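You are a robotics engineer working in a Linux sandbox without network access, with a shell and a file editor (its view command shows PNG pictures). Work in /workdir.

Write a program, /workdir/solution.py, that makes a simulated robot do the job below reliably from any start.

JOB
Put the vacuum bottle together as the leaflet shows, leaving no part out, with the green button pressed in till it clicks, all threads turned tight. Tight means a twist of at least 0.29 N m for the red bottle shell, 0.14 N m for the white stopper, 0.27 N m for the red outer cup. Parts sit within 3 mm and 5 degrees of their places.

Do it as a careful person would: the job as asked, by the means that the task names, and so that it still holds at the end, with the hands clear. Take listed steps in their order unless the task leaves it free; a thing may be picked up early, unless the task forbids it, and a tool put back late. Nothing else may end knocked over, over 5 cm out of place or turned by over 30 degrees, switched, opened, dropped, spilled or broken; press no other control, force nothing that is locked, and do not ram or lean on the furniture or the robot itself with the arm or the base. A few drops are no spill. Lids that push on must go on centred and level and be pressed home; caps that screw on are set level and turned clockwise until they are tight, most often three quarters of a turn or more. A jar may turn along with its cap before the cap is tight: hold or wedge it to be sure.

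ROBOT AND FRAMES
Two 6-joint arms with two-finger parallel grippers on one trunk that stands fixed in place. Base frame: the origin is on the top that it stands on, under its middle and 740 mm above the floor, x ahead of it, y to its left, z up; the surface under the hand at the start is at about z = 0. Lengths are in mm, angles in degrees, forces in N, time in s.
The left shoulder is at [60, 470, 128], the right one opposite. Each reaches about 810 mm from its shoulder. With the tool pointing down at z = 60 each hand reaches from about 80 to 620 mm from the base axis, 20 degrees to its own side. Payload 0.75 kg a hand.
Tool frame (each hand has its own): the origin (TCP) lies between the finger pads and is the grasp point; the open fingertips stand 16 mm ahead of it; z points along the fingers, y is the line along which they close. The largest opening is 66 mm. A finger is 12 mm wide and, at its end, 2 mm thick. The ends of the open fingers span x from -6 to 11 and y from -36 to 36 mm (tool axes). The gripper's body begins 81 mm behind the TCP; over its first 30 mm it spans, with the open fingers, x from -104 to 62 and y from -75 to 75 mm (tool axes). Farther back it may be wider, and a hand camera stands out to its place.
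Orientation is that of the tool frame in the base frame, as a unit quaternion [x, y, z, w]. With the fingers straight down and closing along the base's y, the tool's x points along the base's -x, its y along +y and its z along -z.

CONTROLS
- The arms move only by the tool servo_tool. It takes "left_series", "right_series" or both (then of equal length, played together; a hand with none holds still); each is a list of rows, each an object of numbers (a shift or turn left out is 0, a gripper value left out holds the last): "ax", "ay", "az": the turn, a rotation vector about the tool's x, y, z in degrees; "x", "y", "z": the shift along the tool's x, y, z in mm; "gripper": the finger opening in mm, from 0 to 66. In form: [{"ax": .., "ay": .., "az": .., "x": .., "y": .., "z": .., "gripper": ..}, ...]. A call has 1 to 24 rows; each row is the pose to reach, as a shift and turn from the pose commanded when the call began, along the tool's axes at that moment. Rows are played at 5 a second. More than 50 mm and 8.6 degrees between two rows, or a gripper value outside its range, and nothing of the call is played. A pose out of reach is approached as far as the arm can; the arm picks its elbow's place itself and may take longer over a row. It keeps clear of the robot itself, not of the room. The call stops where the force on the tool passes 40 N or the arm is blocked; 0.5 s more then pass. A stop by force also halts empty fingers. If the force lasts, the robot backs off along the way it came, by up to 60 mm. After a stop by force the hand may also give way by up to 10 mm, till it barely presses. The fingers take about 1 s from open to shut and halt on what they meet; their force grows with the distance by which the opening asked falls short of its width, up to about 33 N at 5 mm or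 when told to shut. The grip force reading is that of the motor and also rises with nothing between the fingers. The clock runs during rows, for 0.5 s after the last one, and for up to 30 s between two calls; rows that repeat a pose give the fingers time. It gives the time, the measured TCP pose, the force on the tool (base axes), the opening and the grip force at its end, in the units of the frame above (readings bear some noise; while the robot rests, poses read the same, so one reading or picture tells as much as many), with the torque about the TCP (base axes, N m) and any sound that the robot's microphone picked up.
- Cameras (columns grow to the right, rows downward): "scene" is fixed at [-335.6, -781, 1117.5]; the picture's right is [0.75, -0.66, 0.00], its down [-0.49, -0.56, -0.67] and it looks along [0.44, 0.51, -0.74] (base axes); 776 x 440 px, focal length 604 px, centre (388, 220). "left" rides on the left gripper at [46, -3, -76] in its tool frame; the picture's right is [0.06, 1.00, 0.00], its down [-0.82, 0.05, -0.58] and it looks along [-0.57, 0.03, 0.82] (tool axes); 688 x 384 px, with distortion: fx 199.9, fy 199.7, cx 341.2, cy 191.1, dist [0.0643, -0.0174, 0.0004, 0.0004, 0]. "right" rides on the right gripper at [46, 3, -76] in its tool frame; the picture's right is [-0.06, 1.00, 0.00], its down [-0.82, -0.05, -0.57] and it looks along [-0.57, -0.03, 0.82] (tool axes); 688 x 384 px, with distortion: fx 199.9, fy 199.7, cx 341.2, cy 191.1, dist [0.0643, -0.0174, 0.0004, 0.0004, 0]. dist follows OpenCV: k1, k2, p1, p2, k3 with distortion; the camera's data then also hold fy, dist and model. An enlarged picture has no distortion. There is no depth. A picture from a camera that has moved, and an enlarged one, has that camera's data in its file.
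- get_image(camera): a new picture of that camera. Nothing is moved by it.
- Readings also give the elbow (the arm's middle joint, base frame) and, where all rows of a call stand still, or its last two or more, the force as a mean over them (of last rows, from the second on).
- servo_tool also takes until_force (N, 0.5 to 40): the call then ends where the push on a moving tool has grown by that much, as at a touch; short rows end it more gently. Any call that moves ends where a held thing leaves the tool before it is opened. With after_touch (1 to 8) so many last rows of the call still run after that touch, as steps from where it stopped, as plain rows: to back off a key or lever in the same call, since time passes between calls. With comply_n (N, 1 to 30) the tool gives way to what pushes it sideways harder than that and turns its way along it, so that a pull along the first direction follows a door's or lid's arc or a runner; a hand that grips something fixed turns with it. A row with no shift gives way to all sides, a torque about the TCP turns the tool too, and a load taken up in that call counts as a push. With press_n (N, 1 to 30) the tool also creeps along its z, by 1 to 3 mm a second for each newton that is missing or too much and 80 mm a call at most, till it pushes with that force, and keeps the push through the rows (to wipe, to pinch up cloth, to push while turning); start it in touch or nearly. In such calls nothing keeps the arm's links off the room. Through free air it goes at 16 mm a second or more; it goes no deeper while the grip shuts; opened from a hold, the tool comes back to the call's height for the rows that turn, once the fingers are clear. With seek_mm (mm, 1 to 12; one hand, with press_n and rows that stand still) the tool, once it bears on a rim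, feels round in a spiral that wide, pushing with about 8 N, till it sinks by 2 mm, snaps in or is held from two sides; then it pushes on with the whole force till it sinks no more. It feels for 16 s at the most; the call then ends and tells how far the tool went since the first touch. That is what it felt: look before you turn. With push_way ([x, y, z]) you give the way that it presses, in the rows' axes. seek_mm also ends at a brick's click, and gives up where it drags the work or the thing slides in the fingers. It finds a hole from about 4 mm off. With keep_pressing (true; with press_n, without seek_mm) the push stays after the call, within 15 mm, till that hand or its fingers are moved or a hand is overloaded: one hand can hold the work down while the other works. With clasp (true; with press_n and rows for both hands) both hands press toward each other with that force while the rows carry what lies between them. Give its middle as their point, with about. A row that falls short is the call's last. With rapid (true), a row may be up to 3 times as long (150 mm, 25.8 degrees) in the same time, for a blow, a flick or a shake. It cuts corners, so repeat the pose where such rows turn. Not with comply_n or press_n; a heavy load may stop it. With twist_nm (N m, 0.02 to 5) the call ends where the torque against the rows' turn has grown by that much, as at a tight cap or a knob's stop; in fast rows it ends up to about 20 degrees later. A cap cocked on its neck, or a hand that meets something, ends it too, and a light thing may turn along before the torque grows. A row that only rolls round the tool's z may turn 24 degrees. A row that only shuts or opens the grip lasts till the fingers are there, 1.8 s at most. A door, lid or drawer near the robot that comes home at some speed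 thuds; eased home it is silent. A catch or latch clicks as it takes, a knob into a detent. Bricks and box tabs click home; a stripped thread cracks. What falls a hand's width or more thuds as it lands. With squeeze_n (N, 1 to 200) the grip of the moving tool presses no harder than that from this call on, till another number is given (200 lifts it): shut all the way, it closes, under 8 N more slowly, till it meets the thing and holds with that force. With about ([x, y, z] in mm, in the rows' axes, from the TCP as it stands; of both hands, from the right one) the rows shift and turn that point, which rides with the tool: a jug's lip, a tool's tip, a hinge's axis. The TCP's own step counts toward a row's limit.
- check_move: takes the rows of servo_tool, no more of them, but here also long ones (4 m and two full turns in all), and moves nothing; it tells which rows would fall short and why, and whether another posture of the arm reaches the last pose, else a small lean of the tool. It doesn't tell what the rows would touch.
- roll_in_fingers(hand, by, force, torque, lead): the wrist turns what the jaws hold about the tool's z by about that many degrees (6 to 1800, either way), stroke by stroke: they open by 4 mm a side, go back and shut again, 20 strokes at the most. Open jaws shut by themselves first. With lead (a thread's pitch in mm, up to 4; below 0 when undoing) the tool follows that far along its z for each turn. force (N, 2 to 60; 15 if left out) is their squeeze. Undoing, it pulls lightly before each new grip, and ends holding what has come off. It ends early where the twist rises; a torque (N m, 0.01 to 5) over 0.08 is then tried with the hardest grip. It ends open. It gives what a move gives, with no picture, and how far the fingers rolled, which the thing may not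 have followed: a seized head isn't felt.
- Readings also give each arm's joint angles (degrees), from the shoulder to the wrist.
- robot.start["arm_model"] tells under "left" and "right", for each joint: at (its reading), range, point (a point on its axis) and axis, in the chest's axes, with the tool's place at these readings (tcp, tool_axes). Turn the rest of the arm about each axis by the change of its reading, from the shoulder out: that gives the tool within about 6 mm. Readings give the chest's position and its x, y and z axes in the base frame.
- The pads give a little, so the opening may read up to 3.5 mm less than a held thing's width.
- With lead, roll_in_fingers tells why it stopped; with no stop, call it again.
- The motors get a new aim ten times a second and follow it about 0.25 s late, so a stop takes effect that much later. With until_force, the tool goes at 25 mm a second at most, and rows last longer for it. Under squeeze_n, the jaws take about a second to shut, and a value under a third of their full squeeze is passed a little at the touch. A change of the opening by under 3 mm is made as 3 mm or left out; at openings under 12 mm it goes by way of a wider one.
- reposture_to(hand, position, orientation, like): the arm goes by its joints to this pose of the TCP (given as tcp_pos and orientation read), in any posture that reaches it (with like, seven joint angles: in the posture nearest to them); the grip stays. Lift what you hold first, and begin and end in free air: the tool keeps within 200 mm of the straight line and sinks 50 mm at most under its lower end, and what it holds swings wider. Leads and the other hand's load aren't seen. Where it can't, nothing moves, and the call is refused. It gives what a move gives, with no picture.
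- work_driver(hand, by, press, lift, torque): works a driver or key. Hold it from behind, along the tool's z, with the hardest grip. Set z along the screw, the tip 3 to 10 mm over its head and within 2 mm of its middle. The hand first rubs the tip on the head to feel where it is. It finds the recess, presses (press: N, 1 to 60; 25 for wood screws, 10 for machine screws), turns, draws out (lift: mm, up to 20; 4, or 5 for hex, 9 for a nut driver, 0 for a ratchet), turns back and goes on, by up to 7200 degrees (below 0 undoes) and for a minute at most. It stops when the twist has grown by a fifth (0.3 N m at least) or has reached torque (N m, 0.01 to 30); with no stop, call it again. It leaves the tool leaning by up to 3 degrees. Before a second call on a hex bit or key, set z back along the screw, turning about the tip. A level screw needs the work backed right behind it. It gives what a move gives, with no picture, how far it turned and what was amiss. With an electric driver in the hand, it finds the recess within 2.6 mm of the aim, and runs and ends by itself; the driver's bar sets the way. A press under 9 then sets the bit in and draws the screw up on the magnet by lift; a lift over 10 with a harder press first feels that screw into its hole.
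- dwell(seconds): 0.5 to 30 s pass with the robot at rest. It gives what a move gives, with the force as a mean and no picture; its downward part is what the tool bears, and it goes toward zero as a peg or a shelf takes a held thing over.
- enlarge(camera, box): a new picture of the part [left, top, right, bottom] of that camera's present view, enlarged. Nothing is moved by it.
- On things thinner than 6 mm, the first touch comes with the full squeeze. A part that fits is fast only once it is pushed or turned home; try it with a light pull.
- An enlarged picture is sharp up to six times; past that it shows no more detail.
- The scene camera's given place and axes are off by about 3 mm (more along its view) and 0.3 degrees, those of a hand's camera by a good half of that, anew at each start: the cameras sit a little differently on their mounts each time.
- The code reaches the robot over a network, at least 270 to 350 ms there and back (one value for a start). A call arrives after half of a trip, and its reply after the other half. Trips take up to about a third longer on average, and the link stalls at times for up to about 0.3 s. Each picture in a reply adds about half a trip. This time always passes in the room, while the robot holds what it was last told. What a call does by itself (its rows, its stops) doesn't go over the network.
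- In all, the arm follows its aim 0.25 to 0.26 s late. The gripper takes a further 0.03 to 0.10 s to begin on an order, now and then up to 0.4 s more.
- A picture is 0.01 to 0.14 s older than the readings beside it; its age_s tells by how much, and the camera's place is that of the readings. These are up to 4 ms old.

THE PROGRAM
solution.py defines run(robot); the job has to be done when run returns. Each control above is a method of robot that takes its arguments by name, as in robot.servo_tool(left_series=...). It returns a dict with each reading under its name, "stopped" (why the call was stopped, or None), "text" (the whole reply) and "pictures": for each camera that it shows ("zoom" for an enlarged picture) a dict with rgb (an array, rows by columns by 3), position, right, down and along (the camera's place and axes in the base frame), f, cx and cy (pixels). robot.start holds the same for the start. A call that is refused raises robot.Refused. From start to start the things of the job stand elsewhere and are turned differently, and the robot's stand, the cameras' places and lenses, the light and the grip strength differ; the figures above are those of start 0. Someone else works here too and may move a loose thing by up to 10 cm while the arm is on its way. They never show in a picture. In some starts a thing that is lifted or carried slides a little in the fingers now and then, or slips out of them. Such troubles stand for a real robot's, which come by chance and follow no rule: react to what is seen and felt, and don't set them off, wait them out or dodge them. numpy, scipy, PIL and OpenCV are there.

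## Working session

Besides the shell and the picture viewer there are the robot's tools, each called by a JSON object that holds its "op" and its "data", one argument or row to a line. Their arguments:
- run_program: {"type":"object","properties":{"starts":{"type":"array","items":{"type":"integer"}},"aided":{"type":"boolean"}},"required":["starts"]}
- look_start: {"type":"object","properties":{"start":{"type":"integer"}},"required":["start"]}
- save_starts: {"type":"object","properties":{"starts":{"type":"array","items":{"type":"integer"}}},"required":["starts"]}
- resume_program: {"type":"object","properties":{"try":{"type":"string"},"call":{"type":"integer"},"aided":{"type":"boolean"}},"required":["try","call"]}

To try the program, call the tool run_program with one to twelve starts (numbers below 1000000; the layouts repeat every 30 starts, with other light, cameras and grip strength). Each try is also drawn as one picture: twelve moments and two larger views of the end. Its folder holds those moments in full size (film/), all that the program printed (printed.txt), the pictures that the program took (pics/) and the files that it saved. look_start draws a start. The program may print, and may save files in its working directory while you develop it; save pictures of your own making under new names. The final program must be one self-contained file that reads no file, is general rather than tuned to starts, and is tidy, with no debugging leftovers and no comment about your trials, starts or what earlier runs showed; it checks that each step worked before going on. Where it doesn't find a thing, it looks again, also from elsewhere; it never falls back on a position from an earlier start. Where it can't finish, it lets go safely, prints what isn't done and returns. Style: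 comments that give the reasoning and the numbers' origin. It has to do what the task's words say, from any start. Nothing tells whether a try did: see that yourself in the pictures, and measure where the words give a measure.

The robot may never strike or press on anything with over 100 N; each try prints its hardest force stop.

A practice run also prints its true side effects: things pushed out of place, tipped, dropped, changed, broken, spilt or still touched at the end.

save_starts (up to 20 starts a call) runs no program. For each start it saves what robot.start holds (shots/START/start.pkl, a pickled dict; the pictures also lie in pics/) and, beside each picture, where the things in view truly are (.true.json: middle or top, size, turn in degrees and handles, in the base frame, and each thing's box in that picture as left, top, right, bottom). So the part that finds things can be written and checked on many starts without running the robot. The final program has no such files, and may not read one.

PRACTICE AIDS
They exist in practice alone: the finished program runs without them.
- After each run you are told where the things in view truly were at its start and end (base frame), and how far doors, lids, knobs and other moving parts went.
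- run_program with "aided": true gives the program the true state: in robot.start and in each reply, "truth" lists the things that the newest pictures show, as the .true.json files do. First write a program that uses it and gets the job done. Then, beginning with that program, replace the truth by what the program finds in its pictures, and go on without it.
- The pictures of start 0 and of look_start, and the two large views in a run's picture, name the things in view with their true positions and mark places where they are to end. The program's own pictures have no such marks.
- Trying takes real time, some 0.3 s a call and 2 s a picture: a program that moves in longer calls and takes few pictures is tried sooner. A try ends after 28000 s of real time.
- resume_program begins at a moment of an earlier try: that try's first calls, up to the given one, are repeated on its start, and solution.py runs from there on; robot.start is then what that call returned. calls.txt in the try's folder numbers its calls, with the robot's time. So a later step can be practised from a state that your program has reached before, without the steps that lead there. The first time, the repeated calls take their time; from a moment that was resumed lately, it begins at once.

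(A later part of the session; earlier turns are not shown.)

```bash
cd /workdir && cat src/68_search.py src/50_belief.py
```

```text
# ---------------------------------------------------------------------------------------------
# Finding things whose place is unknown: colour proposes, and a fit of the edges decides.

TABLE_LOW, TABLE_HIGH = np.array([-400, -660]), np.array([330, 590])  # in the board's frame


def floor_grid(low, high, step):
    xs, ys = (np.arange(a, b, step) for a, b in zip(low, high))
    return np.stack(np.meshgrid(xs, ys, [0.], indexing='ij'), -1)[:, :, 0]


def white_balance(belief, view):
    """The gain that makes the commonest colour in front of the robot, which is the board's, look like WOOD."""
    points = carry(inverse(belief.locate(view.camera)), floor_grid((190, -420), (530, 480), 12).reshape(-1, 3))
    points = points[view.contains(view.project(points)) & unhidden(points, belief.screens(view.camera))]
    if len(points) < 50:
        return np.ones(3)
    colours = np.exp(view.log[view.cells(view.project(points))]) - 19.5
    alike = unit(colours) @ unit(colours).T > np.cos(3.5 * DEG)
    return WOOD / np.median(colours[alike[alike.sum(1).argmax()]], 0)


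def board_place(view, pose):
    """Where a rectangle of the board's size covers the most wood and the least table."""
    grid = floor_grid((0, -800), (750, 900), 5) + EZ * BOARD_TOP
    cover = cv2.blur(view.evidence('wood', view.project(carry(inverse(pose), grid))),
                     (2 * BOARD_HALF[::-1] // 5).tolist(), borderType=cv2.BORDER_CONSTANT)
    return grid[np.unravel_index(cover.argmax(), cover.shape)] * [1, 1, 0]


def at_rest(name, tilt, heading=0):
    """A part's pose on the level z = 0, tilted toward a heading, with its centre over the origin."""
    part = PARTS[name]
    pose = turn(EZ * heading) @ turn(EY * tilt) @ shift(-part.centre)
    return shift(-EZ * carry(pose, part.skin)[:, 2].min()) @ pose


def rests(name):
    """The ways in which a part can lie still, in groups of equal height."""
    if name == 'ring':
        return [[at_rest(name, 0, heading) for heading in ALL_ROUND]]
    groups = [[at_rest(name, 0)]]
    if name != 'foot':
        groups.append([at_rest(name, np.pi / 2, heading) for heading in ALL_ROUND])
    if name != 'foot' and name not in REVERSIBLE:
        groups.append([at_rest(name, np.pi)])
    return groups


class Sighting:
    """A part fitted to a view, from a guess of how it rests."""

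    def __init__(self, search, name, guess, doubt):
        view, part = search.view, search.parts[name]
        self.name, self.part, self.guess, self.doubt = name, part, guess, doubt
        rotation = np.kron(np.eye(2), search.into[:3, :3])
        self.match = match = Match(view, lambda pose: [(part, pose)], part.centre, search.into @ guess,
                                   rotation @ doubt @ rotation.T, search.screens)
        self.likely, self.merit = False, -np.inf
        if match.quality < 0.4 or match.share < 0.6:
            return
        self.pose = inverse(search.into) @ match.pose
        self.points = silhouette(view, part, match.pose)[0]
        pixels = view.project(self.points)
        self.tint = search.evidence(name, pixels).sum() / (len(pixels) + 3)
        # A fit to a piece of something larger has more of the same colour all round it.
        self.halo = view.evidence(part.colour, match.edges.surround(4)).clip(0).mean() * (part.colour != 'mirror')
        self.score = match.quality + 0.4 * self.tint - 0.5 * self.halo
        self.likely = self.tint > 0.1 and self.score > 0.7
        # The light comes from above, so the faces that look up are the bright ones: that tells the
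        # closed end of a cup from the open one.
        upward = part.normals(carry(inverse(match.pose), self.points)) @ self.pose[2, :3]
        moments = np.cov(upward, view.log[view.cells(pixels)].mean(1))
        self.shading = moments[0, 1] / np.sqrt((moments[0, 0] + 0.02) * (moments[1, 1] + 0.003))
        standing = guess[2, 2] > 0.7  # as things mostly do; another way of resting has to fit better
        self.merit = match.merit + 4 * np.sqrt(len(match.edges)) * (0.3 * self.shading + 0.15 * standing)

    def clashes(self, rival):
        """Whether two sightings claim the same room or the same pixels."""
        shared = 1 - unhidden(3 * self.points, [(rival.part, rival.match.pose)]).mean()
        return shared > 0.4 or clearance(carry(self.pose, self.part.skin), [(rival.part, rival.pose)]) < -4


def without_clashes(sightings):
    kept = []
    for sighting in sightings:
        if not any(sighting.clashes(k) or k.clashes(sighting) for k in kept):
            kept.append(sighting)
    return kept


class Search:
    """Looks for parts in one view, among the pixels that nothing known accounts for."""

    def __init__(self, belief, view, without=()):
        self.view, self.board = view, belief.locate('board')
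        self.parts = {**PARTS, 'foot': assembly(belief.stack())}
        self.into = inverse(belief.locate(view.camera))
        self.screens = belief.screens(view.camera, without)
        pixels = np.mgrid[2:view.size[1]:4, 2:view.size[0]:4][::-1]
        rays = view.rays(pixels.reshape(2, -1).T)
        board = self.into @ self.board
        points = rays * (board[:3, 3] @ board[:3, 2] / np.minimum(rays @ board[:3, 2], -1e-3))[:, None]
        spots = carry(inverse(board), points)[:, :2]
        known = [piece for piece in self.screens if piece[0] is not NESTS] + [(LEAFLET, board)]
        fresh = ((spots > TABLE_LOW) & (spots < TABLE_HIGH)).all(1) & unhidden(points, known)
        # The cloth is white with yellow stripes, so only the pale parts are not looked for there.
        self.fresh = [cv2.erode(np.uint8(mask).reshape(pixels.shape[1:]), np.ones((3, 3)))
                      for mask in (fresh & unhidden(points, [(CLOTH, board)]), fresh)]

    def evidence(self, name, pixels):
        colour = self.parts[name].colour
        fresh = self.fresh[colour in ('red', 'orange', 'green', 'dark')]
        cells = tuple(np.minimum(cells // 4, size - 1) for cells, size in zip(self.view.cells(pixels), fresh.shape))
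        evidence = self.view.evidence(colour, pixels)
        return np.where(fresh[cells], evidence, np.minimum(evidence, 0))

    def patches(self, name, height, least=0.08):
        """The middles of the best patches of a part's colour, taken to lie at some height."""
        part = self.parts[name]
        grid = carry(self.board, floor_grid(TABLE_LOW, TABLE_HIGH, 4)) + EZ * height
        size = int(part.radius / 2) | 1
        cover = cv2.blur(self.evidence(name, self.view.project(carry(self.into, grid))).clip(0), (size, size))
        cover = cv2.blur(cover, (size // 2 | 1,) * 2)
        for _ in range(4):
            best = np.unravel_index(cover.argmax(), cover.shape)
            if cover[best] < least:
                return
            yield grid[best]
            cover[length(grid - grid[best]) < 1.2 * part.reach + 10] = 0

    def slide(self, name, pose):
        """Slides a pose over the table to where it covers the most of its colour: (cover, share, pose)."""
        part = self.parts[name]
        points, area = silhouette(self.view, part, self.into @ pose)
        offset, cover = np.zeros(3), 0
        for step in (part.reach / 5, part.reach / 18):
            offsets = offset + floor_grid((-4, -4), (5, 5), 1).reshape(-1, 3) * step
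            covers = self.evidence(name, self.view.project(points + (offsets @ self.into[:3, :3].T)[:, None])).sum(1)
            offset, cover = offsets[covers.argmax()], covers.max()
        return cover * area, cover / (len(points) + 1), shift(offset) @ pose

    def bedded(self, name, pose):
        """Sets a pose down along the line of sight, and tells how far from level it may rest."""
        part = self.parts[name]
        low = carry(inverse(self.board) @ pose, part.skin)
        low = low[low[:, 2] < low[:, 2].min() + 9] * [1, 1, 0] + EZ * (BOARD_TOP + 2)
        inside = (BOARD_HALF - abs(low[:, :2])).min(1)
        uneven = inside.min() < 3 and inside.max() > -10 or NESTS.distance(low).min() < 3
        sight = carry(pose, part.middle) - inverse(self.into)[:3, 3]
        drop = BOARD_TOP if inside.max() < 0 else 2 * (inside.min() < 0)
        tilt = 0.4 if abs(pose[2, 2]) > 0.9 and (not uneven or name == 'liner') else 12 if uneven else 4
        play = 3 + part.reach / 10
        return (shift(sight * drop / abs(sight[2])) @ pose,
                spread((play, play, 3.5 if tilt > 4 else tilt / 4 + 0.4), (tilt, tilt, 10)))

    def on_table(self, name):
        """The likely sightings of a loose part, one for each patch of its colour."""
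        found = []
        for group in rests(name):
            for spot in self.patches(name, BOARD_TOP + carry(group[0], self.parts[name].middle)[2]):
                tries = [self.slide(name, shift((*spot[:2], BOARD_TOP)) @ pose) for pose in group]
                for _, share, pose in sorted(tries, key=lambda t: -t[0])[:3]:
                    if share > 0.1:
                        found.append(Sighting(self, name, *self.bedded(name, pose)))
        return without_clashes(sorted((s for s in found if s.likely), key=lambda s: -s.merit))

    def best(self, names):
        """Sightings that agree with each other, the surest and largest first."""
        found = [sighting for name in names for sighting in self.on_table(name)]
        return without_clashes(sorted(found, key=lambda s: -s.score * s.part.reach ** 0.2))
# ---------------------------------------------------------------------------------------------
# What is believed about the room: one Kalman filter over the joints' errors and the bodies' poses.

def camera_pose(picture):
    u, _, v = np.linalg.svd(np.array([picture['right'], picture['down'], picture['along']]).T)
    pose = shift(picture['position'])
    pose[:3, :3] = u @ v
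    return pose


class Body:
    def __init__(self, shape, pivot, index):
        self.shape, self.pivot = shape, pivot
        self.cells = slice(index, index + 6)  # its twist about the pivot, in the parent's axes
        self.parent = None  # a side for that hand, another body, or None for the room
        self.pose = np.eye(4)  # in the parent's frame
        self.known = False


class Belief:
    # A joint's true angle is its reading plus a lasting error of some degrees, plus a passing one
    # that changes with posture and load.
    LASTING = np.array([1.0, 1.8, 2.2, 2.5, 2.5, 2.5]) * DEG
    PASSING = np.array([0.2, 0.3, 0.3, 0.35, 0.35, 0.35]) * DEG
    POSTURE_CHANGE = 40 * DEG  # over this much joint travel the passing error is a new one

    def __init__(self, start):
        self.errors = {side: slice(12 * i, 12 * i + 12) for i, side in enumerate(SIDES)}
        self.offsets = np.zeros(24)
        shapes = {'scene camera': None, 'left camera': None, 'right camera': None, 'board': BOARD, **PARTS}
        self.bodies = {name: Body(shape, getattr(shape, 'centre', np.zeros(3)), 24 + 6 * i)
                       for i, (name, shape) in enumerate(shapes.items())}
        self.covariance = np.zeros((24 + 6 * len(shapes),) * 2)
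        self.covariance[:24, :24] = np.diag(np.tile(np.r_[self.LASTING, self.PASSING], 2) ** 2)
        self.joints, self.opening = {}, {}
        self.read(start)
        # The tolerances of the cameras' mounts are those that the robot's data give.
        self.put('scene camera', camera_pose(start['pictures']['scene']), spread(4, 0.35))
        self.mounts = {side: [] for side in SIDES}
        for side in SIDES:
            self.read_camera(side, start['pictures'][side])
            self.put(side + ' camera', self.mounts[side][0], spread(2, 0.2), side)

    def read(self, reply):
        for side in SIDES:
            joints = np.delete(reply[side + '_joint angles'], 2) * READING_SIGN[side] * DEG
            # The angles come in tenths of a degree; the finer reading of the TCP sharpens them.
            tcp = np.array(reply[side + '_tcp_pos'])
            rows = joint_twists(side, joints, tcp)[:3]
            miss = tcp - tool_pose(side, joints)[:3, 3]
            self.note_joints(side, joints + rows.T @ np.linalg.solve(rows @ rows.T + 1e4 * np.eye(3), miss))
            self.opening[side] = reply[side + '_width']

    def read_camera(self, side, picture):
        """A hand's picture tells the arm's readings at its moment, given the mean mount so far."""
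        mounts = self.mounts[side]
        mounts.append(inverse(tool_pose(side, self.joints[side])) @ camera_pose(picture))
        mount = twisted(mounts[0], np.median([twist_between(mounts[0], m) for m in mounts], 0), np.zeros(3))
        tool = camera_pose(picture) @ inverse(mount)
        miss = twist_between(tool_pose(side, self.joints[side]), tool)
        rows = joint_twists(side, self.joints[side], tool[:3, 3]) * np.repeat([1, 200], 3)[:, None]
        change = np.linalg.solve(rows.T @ rows + 400 * np.eye(6), rows.T @ (miss * np.repeat([1, 200], 3)))
        self.note_joints(side, self.joints[side] + change)

    def note_joints(self, side, joints):
        travel = length(joints - self.joints.get(side, joints))
        if travel > 0.3 * DEG:
            self.unsettle(side, np.exp(-(travel + 1.5 * DEG) / self.POSTURE_CHANGE))
        self.joints[side] = joints

    def unsettle(self, side, kept):
        """Lets the passing error of an arm fade to the share kept, and a new one take its place."""
        cells = np.arange(6) + self.errors[side].start + 6
        self.offsets[cells] *= kept
        self.covariance[cells] *= kept
        self.covariance[:, cells] *= kept
        self.covariance[cells, cells] += (1 - kept ** 2) * self.PASSING ** 2

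    def distrust(self, side, share):
        """Doubts the lasting error of an arm anew, by a share of what it was doubted at the start."""
        cells = np.arange(6) + self.errors[side].start
        self.covariance[cells, cells] += (share * self.LASTING) ** 2

    def joint_error(self, side):
        return self.offsets[self.errors[side]].reshape(2, 6).sum(0)

    def true_joints(self, side):
        return self.joints[side] + self.joint_error(side)

    def knows(self, name):
        return name not in self.bodies or self.bodies[name].known and self.knows(self.bodies[name].parent)

    def holder(self, name):
        return self.bodies[name].parent if self.bodies[name].parent in SIDES else None

    def stack(self):
        return [name for name in PARTS if name == 'foot' or self.bodies[name].parent == 'foot']

    def locate(self, name):
        if name is None:
            return np.eye(4)
        if name in SIDES:
            return tool_pose(name, self.true_joints(name))
        return self.locate(self.bodies[name].parent) @ self.bodies[name].pose

    def relative(self, name, frame):
        return inverse(self.locate(frame)) @ self.locate(name)

    def centre(self, name):
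        return carry(self.locate(name), self.bodies[name].pivot)

    def sensitivity(self, name):
        """The twist of a frame about the room's origin for each entry of the state."""
        rows = np.zeros((6, len(self.covariance)))
        if name in SIDES:
            rows[:, self.errors[name]] = np.tile(joint_twists(name, self.true_joints(name)), 2)
        elif name is not None:
            body = self.bodies[name]
            rows = self.sensitivity(body.parent)
            rows[:, body.cells] = np.linalg.inv(transfer(self.locate(body.parent)[:3, :3], self.centre(name)))
        return rows

    def pivot(self, name):
        return FINGERTIP if name in SIDES else self.bodies[name].pivot

    def relative_sensitivity(self, name, frame):
        """The same for a body's twist about its pivot, against another frame and in that one's axes."""
        to_frame = transfer(self.locate(frame)[:3, :3], carry(self.locate(name), self.pivot(name)))
        return to_frame @ (self.sensitivity(name) - self.sensitivity(frame))

    def doubt(self, name, frame):
        rows = self.relative_sensitivity(name, frame)
        return rows @ self.covariance @ rows.T

    def put(self, name, pose, doubt, parent=None):
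        """Sets a body's pose in its parent's frame, regardless of what was believed before."""
        body = self.bodies[name]
        body.pose, body.parent, body.known = pose, parent, True
        self.covariance[body.cells] = self.covariance[:, body.cells] = 0
        self.loosen(name, doubt)

    def forget(self, name):
        self.bodies[name].known, self.bodies[name].parent = False, None

    def loosen(self, name, doubt):
        cells = self.bodies[name].cells
        self.covariance[cells, cells] += doubt

    def attach(self, name, parent):
        """From now on the body moves with another parent."""
        body = self.bodies[name]
        change = np.eye(len(self.covariance))
        change[body.cells] = self.relative_sensitivity(name, parent)
        self.covariance = change @ self.covariance @ change.T
        body.pose, body.parent = self.relative(name, parent), parent

    def fuse(self, name, frame, pose, information, gradient=np.zeros(6)):
        """Takes in a measured pose of a body in a frame; a few rounds deal with large turns."""
        total = np.zeros(len(self.covariance))
        for _ in range(3):
            rows = self.relative_sensitivity(name, frame)
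            miss = twist_between(self.relative(name, frame), pose, self.pivot(name))
            gain = self.covariance @ rows.T @ np.linalg.inv(np.eye(6) + information @ rows @ self.covariance @ rows.T)
            step = gain @ (gradient + information @ (miss + rows @ total)) - total
            total += step
            self.offsets += step[:24]
            for body in self.bodies.values():
                body.pose = twisted(body.pose, step[body.cells], body.pivot)
        self.covariance -= gain @ information @ rows @ self.covariance
        self.covariance = (self.covariance + self.covariance.T) / 2

    def assume(self, name, frame, pose, doubt):
        """Takes in what contact tells about a body's pose in a frame."""
        self.fuse(name, frame, pose, np.linalg.inv(doubt))

    def robot_pieces(self, side):
        return ([(PEDESTAL, shift(SHOULDER[side]))]
                + arm_pieces(side, self.true_joints(side), self.opening[side]))

    def body_pieces(self, without=()):
        return [(body.shape, self.locate(name)) for name, body in self.bodies.items()
                if body.shape and self.knows(name) and name not in without]

    def screens(self, camera, without=()):
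        """All that may hide something from a camera, in its frame."""
        pieces = self.body_pieces(['board', *without]) + [(MAST, np.eye(4))]
        if self.knows('board') and 'board' not in without:
            pieces.append((NESTS, self.locate('board')))
        for side in SIDES:
            arm = self.robot_pieces(side)
            if camera == side + ' camera':  # its own housing is behind it
                arm = arm[:-3] if side in without else arm[:-3] + arm[-2:]
            pieces += arm
        into = inverse(self.locate(camera))
        return [(shape, into @ pose) for shape, pose in pieces]

    def match(self, view, name):
        """Fits a body, or the fingers of the camera's own hand, to a view."""
        if name in SIDES:
            def pieces(pose):
                return hand_pieces(pose, self.opening[name])[1:]
        else:
            def pieces(pose):
                return [(self.bodies[name].shape, pose)]
        guess, doubt = self.relative(name, view.camera), self.doubt(name, view.camera)
        match = Match(view, pieces, self.pivot(name), guess, doubt, self.screens(view.camera, [name]))
        match.surprise = 0
        if match.quality:  # by how many standard deviations the fit differs from the belief
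            pull = match.gradient + match.information @ twist_between(guess, match.pose, self.pivot(name))
            step = np.linalg.solve(np.eye(6) + doubt @ match.information, doubt @ pull)
            match.surprise = np.sqrt(abs(step @ np.linalg.solve(doubt + 1e-12 * np.eye(6), step)))
        return match

    def match_scene(self, view):
        """Fits the board with all that stands on it, as if that were one body."""
        held, back = [name for name in PARTS if self.holder(name)], inverse(self.locate('board'))
        standing = [(shape, back @ pose) for shape, pose in self.body_pieces(held)]
        screens = self.screens(view.camera, ['board'] + [name for name in PARTS if name not in held])
        return Match(view, lambda board: [(shape, board @ pose) for shape, pose in standing], self.pivot('board'),
                     self.relative('board', view.camera), self.doubt('board', view.camera), screens)

    def tint(self, view, name, pose=None):
        """The share of a part that a view should show, and the evidence of its colour there."""
        points, _ = silhouette(view, PARTS[name], self.relative(name, view.camera) if pose is None else pose)
        seen = view.contains(view.project(points)) & unhidden(points, self.screens(view.camera, [name]))
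        evidence = view.evidence(PARTS[name].colour, view.project(points[seen]))
        return seen.sum() / max(len(seen), 1), evidence.sum() / (len(evidence) + 3)

    def accept(self, view, name, match):
        self.fuse(name, view.camera, match.pose, match.information, match.gradient)
```

```bash
cd /workdir && cat src/20_shapes.py src/30_arm.py
```

```text
# ---------------------------------------------------------------------------------------------
# Shapes. Each solid tells where rays meet it, how far points are from it and where its edges lie.

class Turned:
    """A solid of revolution about z, from its counter-clockwise (radius, height) outline."""

    MARGIN = 70  # distances are tabulated this far around the solid

    def __init__(self, outline, offset=(0, 0, 0)):
        self.outline = np.array(outline, float)
        self.offset = np.array(offset, float)
        self.sides = np.roll(self.outline, -1, 0) - self.outline
        self.normals = unit(self.sides[:, ::-1] * [1, -1])
        self.real = 2 * self.outline[:, 0] + self.sides[:, 0] > 0  # the axis is no surface
        self.table = None

    def pierce(self, eye, rays):
        """How far each ray goes until it meets the solid: every side is a piece of a cone."""
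        eye = eye - self.offset
        start, side = self.outline[self.real], self.sides[self.real]
        rise = np.where(abs(side[:, 1]) < 1e-3, 1e-3, side[:, 1])
        slope = side[:, 0] / rise
        radius, growth = start[:, 0] + slope * (eye[2] - start[:, 1]), slope * rays[:, 2:]
        a = 1 - rays[:, 2:] ** 2 - growth ** 2
        b = (rays[:, :2] @ eye[:2])[:, None] - radius * growth
        square = b * b - a * (eye[:2] @ eye[:2] - radius ** 2)
        way = (np.multiply.outer([1, -1], np.sqrt(np.maximum(square, 0))) - b) / (a + 1e-12)
        share = (eye[2] + way * rays[:, 2:] - start[:, 1]) / rise
        return np.where((square > 0) & (share >= 0) & (share <= 1) & (way > 0), way, np.inf).min((0, 2))

    def distance(self, points):
        if self.table is None:
            r, z = (self.outline.max(0) + [self.MARGIN, 2 * self.MARGIN]).astype(int)
            grid = np.stack(np.meshgrid(np.arange(2 * r), np.arange(2 * z), indexing='ij'), -1) / 2
            gap = grid[:, :, None] - [0, self.MARGIN] - self.outline[self.real]
            sides = self.sides[self.real]
            share = np.clip((gap * sides).sum(-1) / (sides ** 2).sum(-1), 0, 1)
            self.table = length(gap - share[..., None] * sides).min(-1)
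            inside = np.zeros(self.table.shape, np.uint8)
            cv2.fillPoly(inside, [np.int32(np.round(2 * (self.outline[:, ::-1] + [self.MARGIN, 0])))], 1)
            self.table[inside > 0] *= -1
        points = points - self.offset
        cells = np.int32(2 * np.c_[length(points[:, :2]), points[:, 2] + self.MARGIN] + 0.5)
        return self.table[tuple(np.clip(cells, 0, np.array(self.table.shape) - 1).T)]

    def ring(self, radius, height, step):
        outward = round_about(max(12, int(2 * np.pi * radius / step)), height)
        return self.offset + radius * outward + height * EZ, outward[:, [1, 0, 2]] * [-1, 1, 0]

    def edges(self, eye, step):
        """Points and directions on the creases, and on the lines where the sight grazes a side."""
        eye = eye - self.offset
        found = []
        for i, (corner, side, normal) in enumerate(zip(self.outline, self.sides, self.normals)):
            if corner[0] > 0 and normal @ self.normals[i - 1] < np.cos(20 * DEG):
                found.append(self.ring(*corner, step))
            count = int(length(side) / step + 0.5)
            cosine = (normal @ corner - normal[1] * eye[2]) / (normal[0] * length(eye[:2]) + 1e-9)
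            if count and normal[0] > 0.05 and abs(cosine) < 1:
                for angle in np.arctan2(eye[1], eye[0]) + np.arccos(cosine) * np.array([1, -1]):
                    plane = np.array([[np.cos(angle), np.sin(angle), 0], EZ])
                    line = corner + np.outer((np.arange(count) + 0.5) / count, side)
                    found.append((self.offset + line @ plane, np.tile(unit(side) @ plane, (count, 1))))
        return found

    def skin(self, step):
        rings = [self.ring(*(corner + share * side), step)[0]
                 for corner, side in zip(self.outline[self.real], self.sides[self.real])
                 for share in np.linspace(0, 1, int(length(side) / step) + 1, endpoint=False)]
        return np.concatenate(rings)


class Block:
    """The convex hull of some corners; lines are the pairs of corners that show as edges."""

    def __init__(self, corners, lines=()):
        self.corners = np.array(corners, float)
        self.hull = ConvexHull(self.corners)
        self.planes = np.unique(self.hull.equations.round(5), axis=0)
        self.lines = lines

    def pierce(self, eye, rays):
        height, closing = self.planes @ np.r_[eye, 1], rays @ self.planes[:, :3].T + 1e-12
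        way = -height / closing
        enter = np.where(closing < 0, way, -np.inf).max(1)
        leave = np.where(closing > 0, way, np.inf).min(1)
        return np.where((enter < leave) & (enter > 0), enter, np.inf)

    def distance(self, points):
        return (points @ self.planes[:, :3].T + self.planes[:, 3]).max(1)

    def line(self, pair, step):
        a, b = self.corners[list(pair)]
        count = int(length(b - a) / step) + 1
        return a + np.outer((np.arange(count) + 0.5) / count, b - a), np.tile(unit(b - a), (count, 1))

    def edges(self, eye, step):
        return [self.line(pair, step) for pair in self.lines]

    def skin(self, step):
        pairs = {tuple(sorted(pair)) for face in self.hull.simplices for pair in itertools.combinations(face, 2)}
        return np.concatenate([self.corners] + [self.line(pair, step)[0] for pair in sorted(pairs)])


def box(xs, ys, zs, lines=()):
    return Block(list(itertools.product(xs, ys, zs)), lines)


def rod(radius, height, offset=(0, 0, 0)):
    return Turned([(0, 0), (radius, 0), (radius, height), (0, height)], offset)


def tube(inner, outer, height, offset=(0, 0, 0)):
    return Turned([(inner, 0), (outer, 0), (outer, height), (inner, height)], offset)


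class Shape:
    """Solids that move as one."""

    def __init__(self, *solids, step=12):
        self.solids = solids
        self.skin = np.concatenate([solid.skin(step) for solid in solids])
        self.middle = (self.skin.min(0) + self.skin.max(0)) / 2
        self.reach = length(self.skin - self.middle).max() + 1

    def pierce(self, eye, rays):
        way = np.full(len(rays), np.inf)
        near = length(np.cross(rays, self.middle - eye)) < self.reach
        if near.any():
            way[near] = np.min([solid.pierce(eye, rays[near]) for solid in self.solids], 0)
        return way

    def distance(self, points):
        gap = length(points - self.middle) - self.reach
        near = gap < Turned.MARGIN
        if near.any():
            gap[near] = np.min([solid.distance(points[near]) for solid in self.solids], 0)
        return gap

    def normals(self, points):
        return unit(np.array([self.distance(points + 0.8 * a) - self.distance(points - 0.8 * a) for a in np.eye(3)]).T)

    def edges(self, eye, step):
        found = [edge for solid in self.solids for edge in solid.edges(eye, step)]
        return np.concatenate([edge[0] for edge in found]), np.concatenate([edge[1] for edge in found])


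class Part(Shape):
    """A part of the bottle. Its frame lies in the middle of its underside, z along its axis."""

    def __init__(self, colour, seat, outline, *more):
        super().__init__(Turned(outline), *more, step=8)
        self.colour = colour
        self.seat = seat  # height of its underside over that of the foot, once in place
        self.radius, self.height = np.max(outline, 0)
        self.centre = EZ * self.height / 2


# The outlines were measured in enlarged pictures of the parts; the order is the leaflet's.
PARTS = {
    'foot': Part('dark', 0, [(0, 0), (48, 0), (48, 8), (39.5, 8), (39.5, 16.8), (37.4, 20), (31.9, 20),
                             (29.9, 16.9), (29.9, 8), (0, 8)]),
    'cushion': Part('orange', 8, [(0, 0), (27, 0), (29, 1.9), (29, 24), (23.6, 24), (20.6, 19.4),
                                  (20.6, 10), (0, 10)]),
    'liner': Part('mirror', 18, [(0, 0), (18, 0), (20.2, 2), (20.2, 17), (35, 28.3), (35, 96.3), (21.2, 118.4),
                                 (21.2, 123.4), (16.4, 123.4), (16.4, 143.5), (15.2, 145), (14.3, 145),
                                 (13.2, 143), (13.2, 100), (0, 100)]),
    'gasket': Part('white', 141.4, [(18, 0), (21, 0), (21, 11), (18, 11), (16.9, 9.4), (16.9, 1.4)]),
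    'shell': Part('red', 8, [(41.1, 0), (43, 0), (43, 114.6), (28.4, 136), (24.9, 136), (24.9, 160), (16.6, 160),
                             (16.6, 171.2), (16, 172), (13.2, 172), (13.2, 157), (22, 157), (22, 138),
                             (39.7, 114), (39.7, 2)]),
    'bumper': Part('dark', 8, [(44.9, 0), (48, 0), (48, 30), (44.9, 30), (44, 27.7), (44, 0.9)]),
    'ring': Part('yellow', 143, [(26.5, 0), (31, 0), (31, 8), (26.5, 8)], tube(11, 17, 6, (44, 0, 1))),
    'strainer': Part('metal', 146, [(0, 0), (11, 0), (11.8, 0.7), (11.8, 34), (16, 34), (16, 43), (9.6, 43),
                                    (9.6, 3), (0, 3)]),
    'stopper': Part('white', 169, [(17.9, 0), (20, 0), (20, 27.3), (18.4, 29), (5.5, 29), (4.3, 26.8),
                                   (4.3, 23), (0, 23), (0, 20), (16.9, 20), (16.9, 1.8)]),
    'button': Part('green', 193, [(0, 0), (2.9, 0), (3.9, 0.8), (3.9, 5), (9, 5), (9, 12.7), (7.5, 14.5),
                                  (0, 14.5)]),
    'inner cup': Part('cream', 168, [(21.5, 0), (24, 0), (24, 41.8), (22, 44), (0, 44), (0, 41), (21.5, 41)]),
    'outer cup': Part('red', 151, [(26.5, 0), (29.5, 0), (29.5, 62.7), (27.6, 65), (0, 65), (0, 62), (26.5, 62)]),
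}
REVERSIBLE = ('gasket', 'bumper')  # the same either way up


def assembly(names):
    """Some parts in their seats as one shape in the foot's frame; its colour is that of the largest."""
    if len(names) == 1:
        return PARTS['foot']
    largest = PARTS['shell' if 'shell' in names else 'liner' if 'liner' in names else 'foot']
    return Part(largest.colour, 0, PARTS['foot'].solids[0].outline,
                *(Turned(PARTS[name].solids[0].outline, EZ * PARTS[name].seat) for name in names if name != 'foot'))


# The work board, with its frame on the table under its middle, and the wooden nests on it.
BOARD_TOP = 8
BOARD_HALF = np.array([185, 450])
BOX_EDGES = [(a, a + bit) for a in range(8) for bit in (1, 2, 4) if not a & bit]
NESTS = Shape(tube(21, 27, 12, (-45, -170, BOARD_TOP)), tube(12.5, 17.5, 12, (85, -100, BOARD_TOP)),
              tube(5, 9, 4, (-65, -385, BOARD_TOP)))
BOARD = Shape(box((-185, 185), (-450, 450), (0, BOARD_TOP), BOX_EDGES), *NESTS.solids)

# What stands round the board, in its frame: the leaflet on its stand (which is given 80 mm of play
# to either side), the cloth and the wall.
LEAFLET = Shape(Block([(x, y, z) for y in (-290, 290) for x, z in ((194, 0), (285, 268), (300, 268), (395, 0))]))
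CLOTH = Shape(Block(list(itertools.product((-175, 45), (-640, -475), (0, 8)))
                    + list(itertools.product((-160, 25), (-630, -530), (60,)))))
WALL = Shape(box((-900, 900), (680, 900), (0, 1200)), step=500)
# The mast rises from the base's origin, leans back to a knee and carries a head.
MAST = Shape(rod(50, 80), box((-185, -135), (-25, 25), (570, 740)), box((-150, -65), (-65, 65), (635, 745)),
             Block([(x + lean, y, z) for x in (-25, 25) for y in (-25, 25) for lean, z in ((10, 50), (-162, 572))]),
             step=100)
# ---------------------------------------------------------------------------------------------
# The arms. Joints: yaw, shoulder, elbow, roll, pitch, spin. The lengths are those of arm_model.

SIDES = ('left', 'right')
SHOULDER = {'left': np.array([60., 470, 128]), 'right': np.array([60., -470, 128])}
READING_SIGN = {'left': np.array([-1, 1, 1, -1, 1, -1]), 'right': np.ones(6)}
JOINT_AXES = np.array([EZ, EY, EY, EZ, EY, EZ])
LINKS = np.array([[0, 0, 0], [59.55, 0, 300], [0, 0, 300], [0, 0, 0], [0, 0, 0], [0, 0, 199.8]])
UPPER_LENGTH, FORE_LENGTH, KINK = length(LINKS[1]), length(LINKS[2]), np.arctan2(LINKS[1, 0], LINKS[1, 2])
# The joints' ranges less a reserve; the pitch also keeps off 0, where roll and spin fall together.
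LOWEST = np.array([-150, -100, 19, -165, 14, -168]) * DEG
HIGHEST = np.array([150, 67, 170, 165, 121, 168]) * DEG
FULL_OPENING = 66


def other(side):
    return SIDES[side == 'left']


def chain(side, joints):
    """The frames of the six links, each at its joint, and of the tool."""
    pose, frames = shift(SHOULDER[side]), []
    for axis, angle, link in zip(JOINT_AXES, joints, LINKS):
        frames.append(pose @ turn(axis * angle))
        pose = frames[-1] @ shift(link)
    return frames + [pose]


def tool_pose(side, joints):
    return chain(side, joints)[-1]


def joint_twists(side, joints, point=np.zeros(3)):
    """The tool's twist about a point of the room for each joint."""
    frames = np.array(chain(side, joints)[:6])
    axes = np.einsum('nij,nj->ni', frames[:, :3, :3], JOINT_AXES)
    return np.c_[np.cross(axes, point - frames[:, :3, 3]), axes].T


def wrist_place(joints):
    """How far the wrist is out from the yaw axis, and how high over the shoulder."""
    angles = np.array([joints[1] + KINK, joints[1] + joints[2]])
    return np.array([np.sin(angles), np.cos(angles)]) @ [UPPER_LENGTH, FORE_LENGTH]


def bend_for(radius, height):
    """Shoulder and elbow for a place of the wrist, with the elbow up; out of reach the arm is stretched."""
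    cosine = (radius ** 2 + height ** 2 - UPPER_LENGTH ** 2 - FORE_LENGTH ** 2) / (2 * UPPER_LENGTH * FORE_LENGTH)
    bend = np.arccos(np.clip(cosine, -1, 1))
    ahead = np.arctan2(FORE_LENGTH * np.sin(bend), UPPER_LENGTH + FORE_LENGTH * np.cos(bend))
    return np.arctan2(radius, height) - ahead - KINK, bend + KINK


def with_wrist_at(joints, radius, height):
    """The posture with the wrist as near another place as is easy, and the hand leaning about as before."""
    shoulder, elbow = bend_for(np.clip(radius, 110, np.sqrt(570 ** 2 - height ** 2)), height)
    pitch = joints[4] - (shoulder + elbow - joints[1] - joints[2]) * np.cos(joints[3])
    return np.clip([joints[0], shoulder, elbow, joints[3], pitch, joints[5]], LOWEST, HIGHEST)


def joints_for(side, pose):
    wrist = carry(pose, -LINKS[5]) - SHOULDER[side]
    yaw, (shoulder, elbow) = np.arctan2(wrist[1], wrist[0]), bend_for(length(wrist[:2]), wrist[2])
    m = turn(-EY * (shoulder + elbow)) @ turn(-EZ * yaw) @ pose
    return np.array([yaw, shoulder, elbow, np.arctan2(m[1, 2], m[0, 2]), np.arccos(np.clip(m[2, 2], -1, 1)),
                     np.arctan2(m[2, 1], -m[2, 0])])


def leeway(joints):
    """The least angle by which any joint stays inside its range. The wrist also has to keep 60 mm off
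    the yaw axis, where a pose of the hand no longer tells the yaw."""
    return min((joints - LOWEST).min(), (HIGHEST - joints).min(), (wrist_place(joints)[0] - 60) / FORE_LENGTH)


# A finger, with y = 0 at the inside of its tip: a wedge whose inner face flares by 6 degrees. The
# first five corners span the three edges that the hand's camera sees against the background.
FINGER_CORNERS = np.array([(17.83, 22.75, -30), (8.58, 2.62, 16), (8.13, 0, 16), (-0.95, 0, 16), (-19.45, 5.21, -35),
                           (-0.95, 2.6, 16), (20, 5.2, -35), (-19, 22.7, -30)])
FINGER_ROOT = np.array(list(itertools.product((-28, 28), (6.5, 26), (-43, -56)))
                       + list(itertools.product((-19, 19), (6, 25), (-33, -75))))
FINGERS = {sign: Shape(Block(FINGER_CORNERS * [1, sign, 1], [(0, 1), (2, 3), (3, 4)]),
                       Block(FINGER_ROOT * [1, sign, 1]), step=9) for sign in (1, -1)}
FINGERTIP = np.array([3.6, 0, 16])
PAD = np.array([2.5, 0, 13])  # where the fingers bear on what they hold
# Rail, camera, bracket and motors, in the tool's frame.
PALM = Shape(box((-21, 21), (-77, 77), (-100, -73)), box((20, 62), (-12, 12), (-95, -78)),
             box((-106, -25), (-23, 23), (-137, -90)), box((-38, 38), (-38, 38), (-200, -100)), step=16)
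PEDESTAL = Shape(rod(75, 170, (0, 0, -128)), rod(120, 25, (0, 0, -128)), step=100)
UPPER_ARM = Shape(rod(45, 300), rod(62, 90, (35, 0, 250)), step=40)
FOREARM = Shape(rod(28, 300), rod(42, 140, (0, 0, 190)), rod(50, 90), step=30)


def hand_pieces(pose, opening):
    return [(PALM, pose)] + [(FINGERS[sign], pose @ shift(EY * sign * opening / 2)) for sign in (1, -1)]


def arm_pieces(side, joints, opening):
    frames = chain(side, joints)
    return [(UPPER_ARM, frames[1]), (FOREARM, frames[2])] + hand_pieces(frames[6], opening)


def skin_of(pieces):
    return np.concatenate([carry(pose, shape.skin) for shape, pose in pieces])


def clearance(points, pieces):
    """The least distance from any of the points to any of the pieces."""
    low, high = points.min(0), points.max(0)
    gap = float(Turned.MARGIN)
    for shape, pose in pieces:
        middle = carry(pose, shape.middle)
        if length(middle - np.clip(middle, low, high)) - shape.reach < gap:
            gap = min(gap, shape.distance(carry(inverse(pose), points)).min())
    return gap
```

```bash
cd /workdir && cat dev/lib.py dev/late_drop.py dev/hooks.py dev/plan0.py dev/resume.py dev/late_x1.py; cat dev/S dev/L
```

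```text
import sys,glob,pickle,json,os
os.environ['OPENBLAS_NUM_THREADS']='1'
from PIL import Image
src='\n\n'.join(open(f).read() for f in sorted(glob.glob('/workdir/src/*.py')))+'\n'+open('/workdir/dev/hooks.py').read()
open('/tmp/libsrc.py','w').write(src);exec(compile(src,'/tmp/libsrc.py','exec'))
Dev.f=sys.stdout;Dev.snap=False
def rundir(k):
    k=str(k);n,_,s=k.partition('_');return sorted(glob.glob(f'/workdir/runs/{int(n):03d}_start{s or "*"}'))[0]
def load_pic(d,n,kind='zoom'):
    calls=[x['n'] for x in pickle.load(open(d+'/data.pkl','rb')) if x['control']=='enlarge'];fs=sorted(glob.glob(d+'/pics/*_zoom.png'),key=lambda f:int(os.path.basename(f).split('_')[0]))
    f=fs[len(fs)-len(calls)+calls.index(n)];j=json.load(open(f[:-3]+'json'));j['rgb']=np.array(Image.open(f).convert('RGB'));return j
_B=None
def snapshot(k,n):
    global _B
    d=rundir(k);s=pickle.load(open(f'{d}/s{n:03d}.pkl','rb'))
    b=Belief(pickle.load(open('/workdir/shots/0/start.pkl','rb')) if _B is None else _B)
    if _B is None: _B=pickle.load(open('/workdir/shots/0/start.pkl','rb'))
    restore(b,s['state']);Dev.fresh=s['truth'];Dev.truth.update(s['truth'])
    return b,View(s['camera'],load_pic(d,n))
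def crop(view,pieces,size=760,dots=True,gamma=.7):
    e=Edges(view,pieces,[]);lo,hi=e.pixels.min(0)-12,e.pixels.max(0)+12;c=(lo+hi)/2;s=size/(hi-lo).max();W=int(min(size,(hi-lo)[0]*s+20))
    M=np.array([[s,0,W/2-s*c[0]],[0,s,size/2-s*c[1]]])
    im=cv2.warpAffine((255*(view.rgb/255.)**gamma).astype(np.uint8),M,(W,size),flags=cv2.INTER_CUBIC)
    if dots:
        for u in (e.pixels-c)*s+[W/2,size/2]: cv2.circle(im,tuple((u*16).astype(int)),14,(0,255,255),-1,cv2.LINE_AA,4)
    return im
def row(ims,out='/tmp/a.png'): cv2.imwrite(out,np.hstack(ims)[...,::-1])
_pick = Hands.pick
DROPPED = set()
def pick(self, name, side, grasp, rise):
    _pick(self, name, side, grasp, rise)
    if not hasattr(Dev, 'rng'): Dev.rng = np.random.default_rng(int(self.eyes.lenses['scene'].rgb.sum()))
    rng, first = Dev.rng, name not in DROPPED
    DROPPED.add(name)
    if not first or rng.random() > {'liner': .25, 'shell': .2, 'gasket': .3, 'bumper': .3, 'ring': .2}.get(name, .6): return
    b = self.belief; hand, c = b.locate(side), b.centre(name)
    most = {'liner': 15, 'shell': 0, 'gasket': 20, 'bumper': 20, 'ring': 30}.get(name, 90)
    load = carry(b.relative(name, side), PARTS[name].skin[::3])
    for k in range(30):
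        a = rng.uniform(.2, 1) * most * rng.choice([-1, 1]) * DEG * (1 - k / 29)
        q = joints_for(side, shift(EZ * rng.uniform(5, 30)) @ turn(hand[:3, 1] * a, c) @ hand)
        if leeway(q) > 0 and abs(q - b.true_joints(side)).max() < 110 * DEG and self.planner.gap(side, q, b.opening[side], self.planner.obstacles(side, [name]) + self.planner.floor(), load) > 25: break
    self.go(side, q)
    g = self.grips[name]
    log('SETBACK-DROP', name, a / DEG, b.centre(name))
    self.arms.call('servo_tool', **{side + '_series': [{'gripper': min(66, g.width + 14)}] * 6 + [{'gripper': max(0, g.shut)}] * 5})
    raise Setback('drop')
Hands.pick = pick
# ======================= development hooks =======================
import pickle, time, json, base64, zlib
np.set_printoptions(precision=2, suppress=True, linewidth=220)
TRUE_NAMES = dict(zip(PARTS, ['bottle foot','orange cushion','bottle liner','white gasket','red bottle shell','grey bumper ring','yellow carrying ring','tea strainer','white stopper','green pouring button','cream inner cup','red outer cup']))
class Dev:
    f = None; calls = 0; data = []; truth = {}; fresh = {}; t = 0; marks = []; snap = True
def log(*a):
    if Dev.f is None: Dev.f = open('log.txt', 'w', buffering=1)
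    print(f'[{Dev.calls} {Dev.t:.0f}s]', *[f'{x:.2f}' if isinstance(x, float) else np.array(x) if isinstance(x, tuple) and x and isinstance(x[0], float) else x for x in a], file=Dev.f)
def _wrap(cls, name):
    def deco(fn):
        old = getattr(cls, name)
        setattr(cls, name, lambda self, *a, **k: fn(old, self, *a, **k))
    return deco
@_wrap(Arms, 'call')
def _(old, self, control, **k):
    try: r = old(self, control, **k)
    except Exception as e:
        Dev.calls += 1; log('REFUSED', control, e); raise
    Dev.calls += 1; Dev.t = r.get('time', Dev.t)
    if 'truth' in r and r.get('pictures'):
        Dev.fresh = {t['name']: t for t in r['truth']}; Dev.truth.update(Dev.fresh)
    Dev.data.append(dict(n=Dev.calls, control=control, args=k, aim=dict(self.aim), q=dict(self.belief.joints), err=self.belief.offsets.copy(),
                         r={a: b for a, b in r.items() if a != 'pictures'}))
    extra = [l for l in r['text'].split('\n') if not l.startswith(('left', 'right', 'chest', 'time')) and l.strip()]
    if control != 'enlarge':
        side = k.get('hand') or ('left' if 'left_series' in k else 'right')
        log('  .', control[:5], side[0], len(k.get(side + '_series', [])), 'tcp', self.belief.locate(side)[:3, 3].round(1), 'lag', (self.aim[side] - self.belief.joints[side]) / DEG,
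            'F', r[side + '_force'], 'M', r[side + '_wrist_torque'], 'w', r[side + '_width'], r[side + '_finger_force'], r['stopped'] or '', ' | '.join(extra)[:400])
    return r
def true_error(belief, name):
    t = Dev.fresh.get(TRUE_NAMES.get(name))
    if not t or not belief.knows(name): return ''
    T = belief.locate(name); c = carry(T, PARTS[name].middle if name == 'ring' else PARTS[name].centre)
    return f"err{(c - t['centre']).round(1)} tilt {angle_between(T[:3, 2], EZ) / DEG:.1f}/{t['tilt']}"
@_wrap(Belief, 'match')
def _(old, self, view, name, *a, **k):
    m = old(self, view, name, *a, **k); m.name = name; m.taken = False
    if m.quality:
        m.jump = twist_between(self.relative(name, view.camera), m.pose, self.pivot(name)); Dev.marks.append(m)
    return m
@_wrap(Belief, 'accept')
def _(old, self, view, name, m):
    m.taken = True; old(self, view, name, m)
def draw(view, marks, path):
    im = np.ascontiguousarray(cv2.resize((255 * (view.rgb / 255.) ** .75).astype(np.uint8), None, fx=1.25, fy=1.25, interpolation=cv2.INTER_CUBIC)[..., ::-1])
    for m in marks:
        for u, s in zip(view.project(m.edges.points), m.support):
            cv2.circle(im, tuple((((u + .5) * 1.25 - .5) * 16).astype(int)), 13, ((255, 255, 0) if s > .4 else (255, 90, 0)) if m.taken else (255, 0, 255), -1, cv2.LINE_AA, 4)
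    cv2.putText(im, path.split('.')[0], (4, 16), 0, .55, (0, 255, 255), 1, cv2.LINE_AA)
    cv2.imwrite(path, im, [cv2.IMWRITE_JPEG_QUALITY, 88])
def state_of(b):
    return dict(offsets=b.offsets.copy(), covariance=b.covariance.copy(), joints=dict(b.joints), opening=dict(b.opening), bodies={n: (o.parent, o.pose, o.known) for n, o in b.bodies.items()})
def restore(b, s):
    b.offsets, b.covariance, b.joints, b.opening = s['offsets'].copy(), s['covariance'].copy(), dict(s['joints']), dict(s['opening'])
    for n, (p, T, *k) in s['bodies'].items(): b.bodies[n].parent, b.bodies[n].pose, b.bodies[n].known = p, T, (k or [True])[0]
@_wrap(Eyes, 'update')
def _(old, self, view, *a, **k):
    Dev.marks = []
    if Dev.snap: pickle.dump(dict(state=state_of(self.belief), camera=view.camera, truth=Dev.fresh), open(f's{Dev.calls:03d}.pkl', 'wb'))
    out = old(self, view, *a, **k)
    log('LOOK', view.camera, f'f{view.focal:.0f}')
    for m in Dev.marks:
        log('     ', '+' if m.taken else '-', f'{m.name:10s} q{m.quality:.2f} vis{m.share:.2f} n{len(m.edges)} sur{m.surprise:.1f} jump', m.jump[:3].round(1), (m.jump[3:] / DEG).round(1), true_error(self.belief, m.name))
    for side in SIDES:
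        if view.camera.startswith(side): log('      joints', self.belief.offsets[self.belief.errors[side]] / DEG)
    draw(view, Dev.marks, f'v{Dev.calls:03d}.jpg')
    return out
def true_pose(name):
    t = Dev.truth[TRUE_NAMES[name]]; P = PARTS[name]
    T = turn(EZ * t['yaw'] * DEG) @ turn(EY * (t['tilt'] * DEG if t['tilt'] in (90, 180) else 0))
    return shift(np.array(t['centre'])) @ T @ shift(-(P.middle if name == 'ring' else P.centre))
def checkpoint(job, tag):
    a = job.arms
    pickle.dump(dict(state=state_of(job.belief), mounts=job.belief.mounts, aim=a.aim, bias=a.bias, adrift=a.adrift, calls=Dev.calls, truth=Dev.truth,
                     lenses={c: (v.focal, v.centre, v.size) for c, v in job.eyes.lenses.items()}, gains={c: v.gain for c, v in job.eyes.lenses.items()},
                     job={k: v for k, v in vars(job).items() if k not in ('belief', 'arms', 'eyes', 'planner', 'grips')}), open(f'ck_{tag}.pkl', 'wb'))
    return ''
def resumed(robot):
    c = pickle.loads(zlib.decompress(base64.b64decode(RESUME)))
    robot.start['pictures'] = {k: dict(rgb=np.zeros((s[1], s[0], 3), np.uint8), f=f, cx=m[0] + .5, cy=m[1] + .5, position=[0, 0, 0], right=EX, down=EY, along=EZ) for k, (f, m, s) in c['lenses'].items()}
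    for side in SIDES:
        q = c['state']['joints'][side]
        robot.start.setdefault(side + '_joint angles', list(np.insert(q / DEG * READING_SIGN[side], 2, 0))); robot.start.setdefault(side + '_tcp_pos', tool_pose(side, q)[:3, 3]); robot.start.setdefault(side + '_width', 0)
    job = Job(robot); a = job.arms
    restore(job.belief, c['state']); job.belief.mounts = c['mounts']; a.aim, a.bias, a.adrift = c['aim'], c['bias'], c['adrift']
    for k, g in c['gains'].items(): job.eyes.lenses[k].gain = g
    vars(job).update(c['job']); Dev.calls = c['calls']; Dev.truth = c['truth']
    return job
def experiment(job):
    job.assemble(); job.leave(); print('left', list(PARTS)[len(job.done):])
_run = run
def run(robot):
    if 'truth' in robot.start: Dev.truth = {t['name']: t for t in robot.start['truth']}
    t0 = time.process_time()
    try: experiment(resumed(robot)) if 'RESUME' in globals() else _run(robot)
    except Exception:
        import traceback; log(traceback.format_exc()); print(traceback.format_exc()[-200:])
    finally:
        log('END cpu', time.process_time() - t0); pickle.dump(Dev.data, open('data.pkl', 'wb'))
# offline: which grasps/stopovers the planner picks in each layout
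import sys; sys.path.insert(0,'/workdir/dev')
from col import *
class R: pass
def full(k):
    T=truth_of(k)
    for d in glob.glob(f'/workdir/runs/028_start{k+30}'):
        for x in pickle.load(open(d+'/data.pkl','rb')):
            for t in x['r'].get('truth') or []: T[t['name']]=t
    return T
Dev.f=open('/dev/null','w')
for k in map(int,sys.argv[1:]):
    r=R();r.start=pickle.load(open(f'/workdir/shots/{k}/start.pkl','rb'));job=Job(r);b=job.belief;Dev.truth=full(k);pass
    c=Dev.truth['bottle work board']['centre'];b.put('board',shift([c[0],c[1],0]),spread(.3,.02))
    for n in PARTS:
        if TRUE_NAMES[n] in Dev.truth: b.put(n,true_pose(n),spread(.5,.1))
    b.put('foot',shift([308,c[1],8]),spread(.5,.1))
    for s in SIDES: b.joints[s]=job.planner.aside(s)
    out=[];t0=time.process_time()
    for n in list(PARTS)[1:]:
        txt=n[:4]+':'
        for _ in range(3):
            if not b.knows(n): txt+='?';break
            got={}
            job.pick=lambda name,side,grasp,rise:got.update(side=side,grasp=grasp)
            try: direct=job.fetch(n)
            except Setback as e: txt+='FAIL';break
            side,grasp=got['side'],got['grasp'];lean=angle_between(-grasp[:3,2],EZ)/DEG;txt+=f'{side[0]}{lean:.0f}'
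            if n in('cushion','liner','gasket') and b.knows('shell'):
                g=job.planner.gap(side,joints_for(side,b.locate(n)@grasp),GRIPS[n].opening,[(PARTS['shell'],b.locate('shell'))])
                if g<40: txt+=f'[{g:.0f}]'
            if direct:
                cost=job.planner.cheapest(GRIPS[n],job.planner.stations(n,GRIPS[n],b.locate(n),40),job.seat_stations(n))[0]
                if cost>8: txt+=f'({cost:.0f})'
                break
            cost,place,way=job.best_stopover(n,lambda place:job.planner.best_station(side,n,grasp,GRIPS[n].width+6,place,40))
            if way is None: txt+='NOPLACE';break
            b.put(n,place,spread(.5,.1));txt+='>' if place[2,2]>.9 else '>L'
        out.append(txt);b.put(n,shift(EZ*PARTS[n].seat)@turn(-EZ*np.pi/2),spread(.5,.1),'foot');job.done.append(n)
    print(k,f'y{c[1]:.0f}',' '.join(out),f'{time.process_time()-t0:.0f}s',flush=True)
"""resume.py RUN TAG: writes /tmp/late_resume.py with that checkpoint"""
import sys,glob,zlib,base64,pickle
n,_,s=sys.argv[1].partition('_');d=sorted(glob.glob(f'/workdir/runs/{int(n):03d}_start{s or "*"}'))[0]
raw=open(f'{d}/ck_{sys.argv[2]}.pkl','rb').read()
open('/tmp/late_resume.py','w').write('RESUME = %r\n'%base64.b64encode(zlib.compress(raw)).decode())
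print(d,'call',pickle.loads(raw)['calls'])
STOP_AT = 'shell'
def experiment(job):
    if isinstance(job.handled, set): job.handled = dict.fromkeys(job.handled, 0); job.efforts = dict.fromkeys(PARTS, 0)
    job.parking = {side: job.planner.aside(side) for side in SIDES}
    old = Job.advance
    def advance(self, name):
        if name == STOP_AT: raise KeyboardInterrupt
        return old(self, name)
    Job.advance = advance
    try: job.assemble()
    except KeyboardInterrupt: pass
    print(job.done)
#!/bin/bash
# S RUN_START [from to]: the story of a run without routine lines
W=${W:-170} /workdir/dev/L "$@" | grep -v "^\[[0-9]* [0-9]*s\] \(TURN\|SINK\|MISS\|HOLD [a-z ]* True\|PUSH\|PARKING\)" | sed 's/  */ /g'
#!/bin/bash
# L RUN [from] [to] : short log without per-call and per-fit lines;  V=1 adds calls, V=2 adds fits
d=$(ls -d /workdir/runs/$(printf %03d ${1%%_*})_start$( [[ $1 == *_* ]] && echo ${1##*_} || echo '*') | head -1)
awk -v a=${2:-0} -v b=${3:-99999} -v V=${V:-0} '{ if ($1 ~ /^\[[0-9]+$/) n=substr($1,2)+0; if(n<a||n>b) next;
 if ($3==".") { if (V==1||V==3|| $0 ~ /stopped/) print; next } if ($3=="+"||$3=="-"||$3=="joints"||$3=="LOOK") { if (V>=2) print; next } print }' $d/log.txt | cut -c1-${W:-220}
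```

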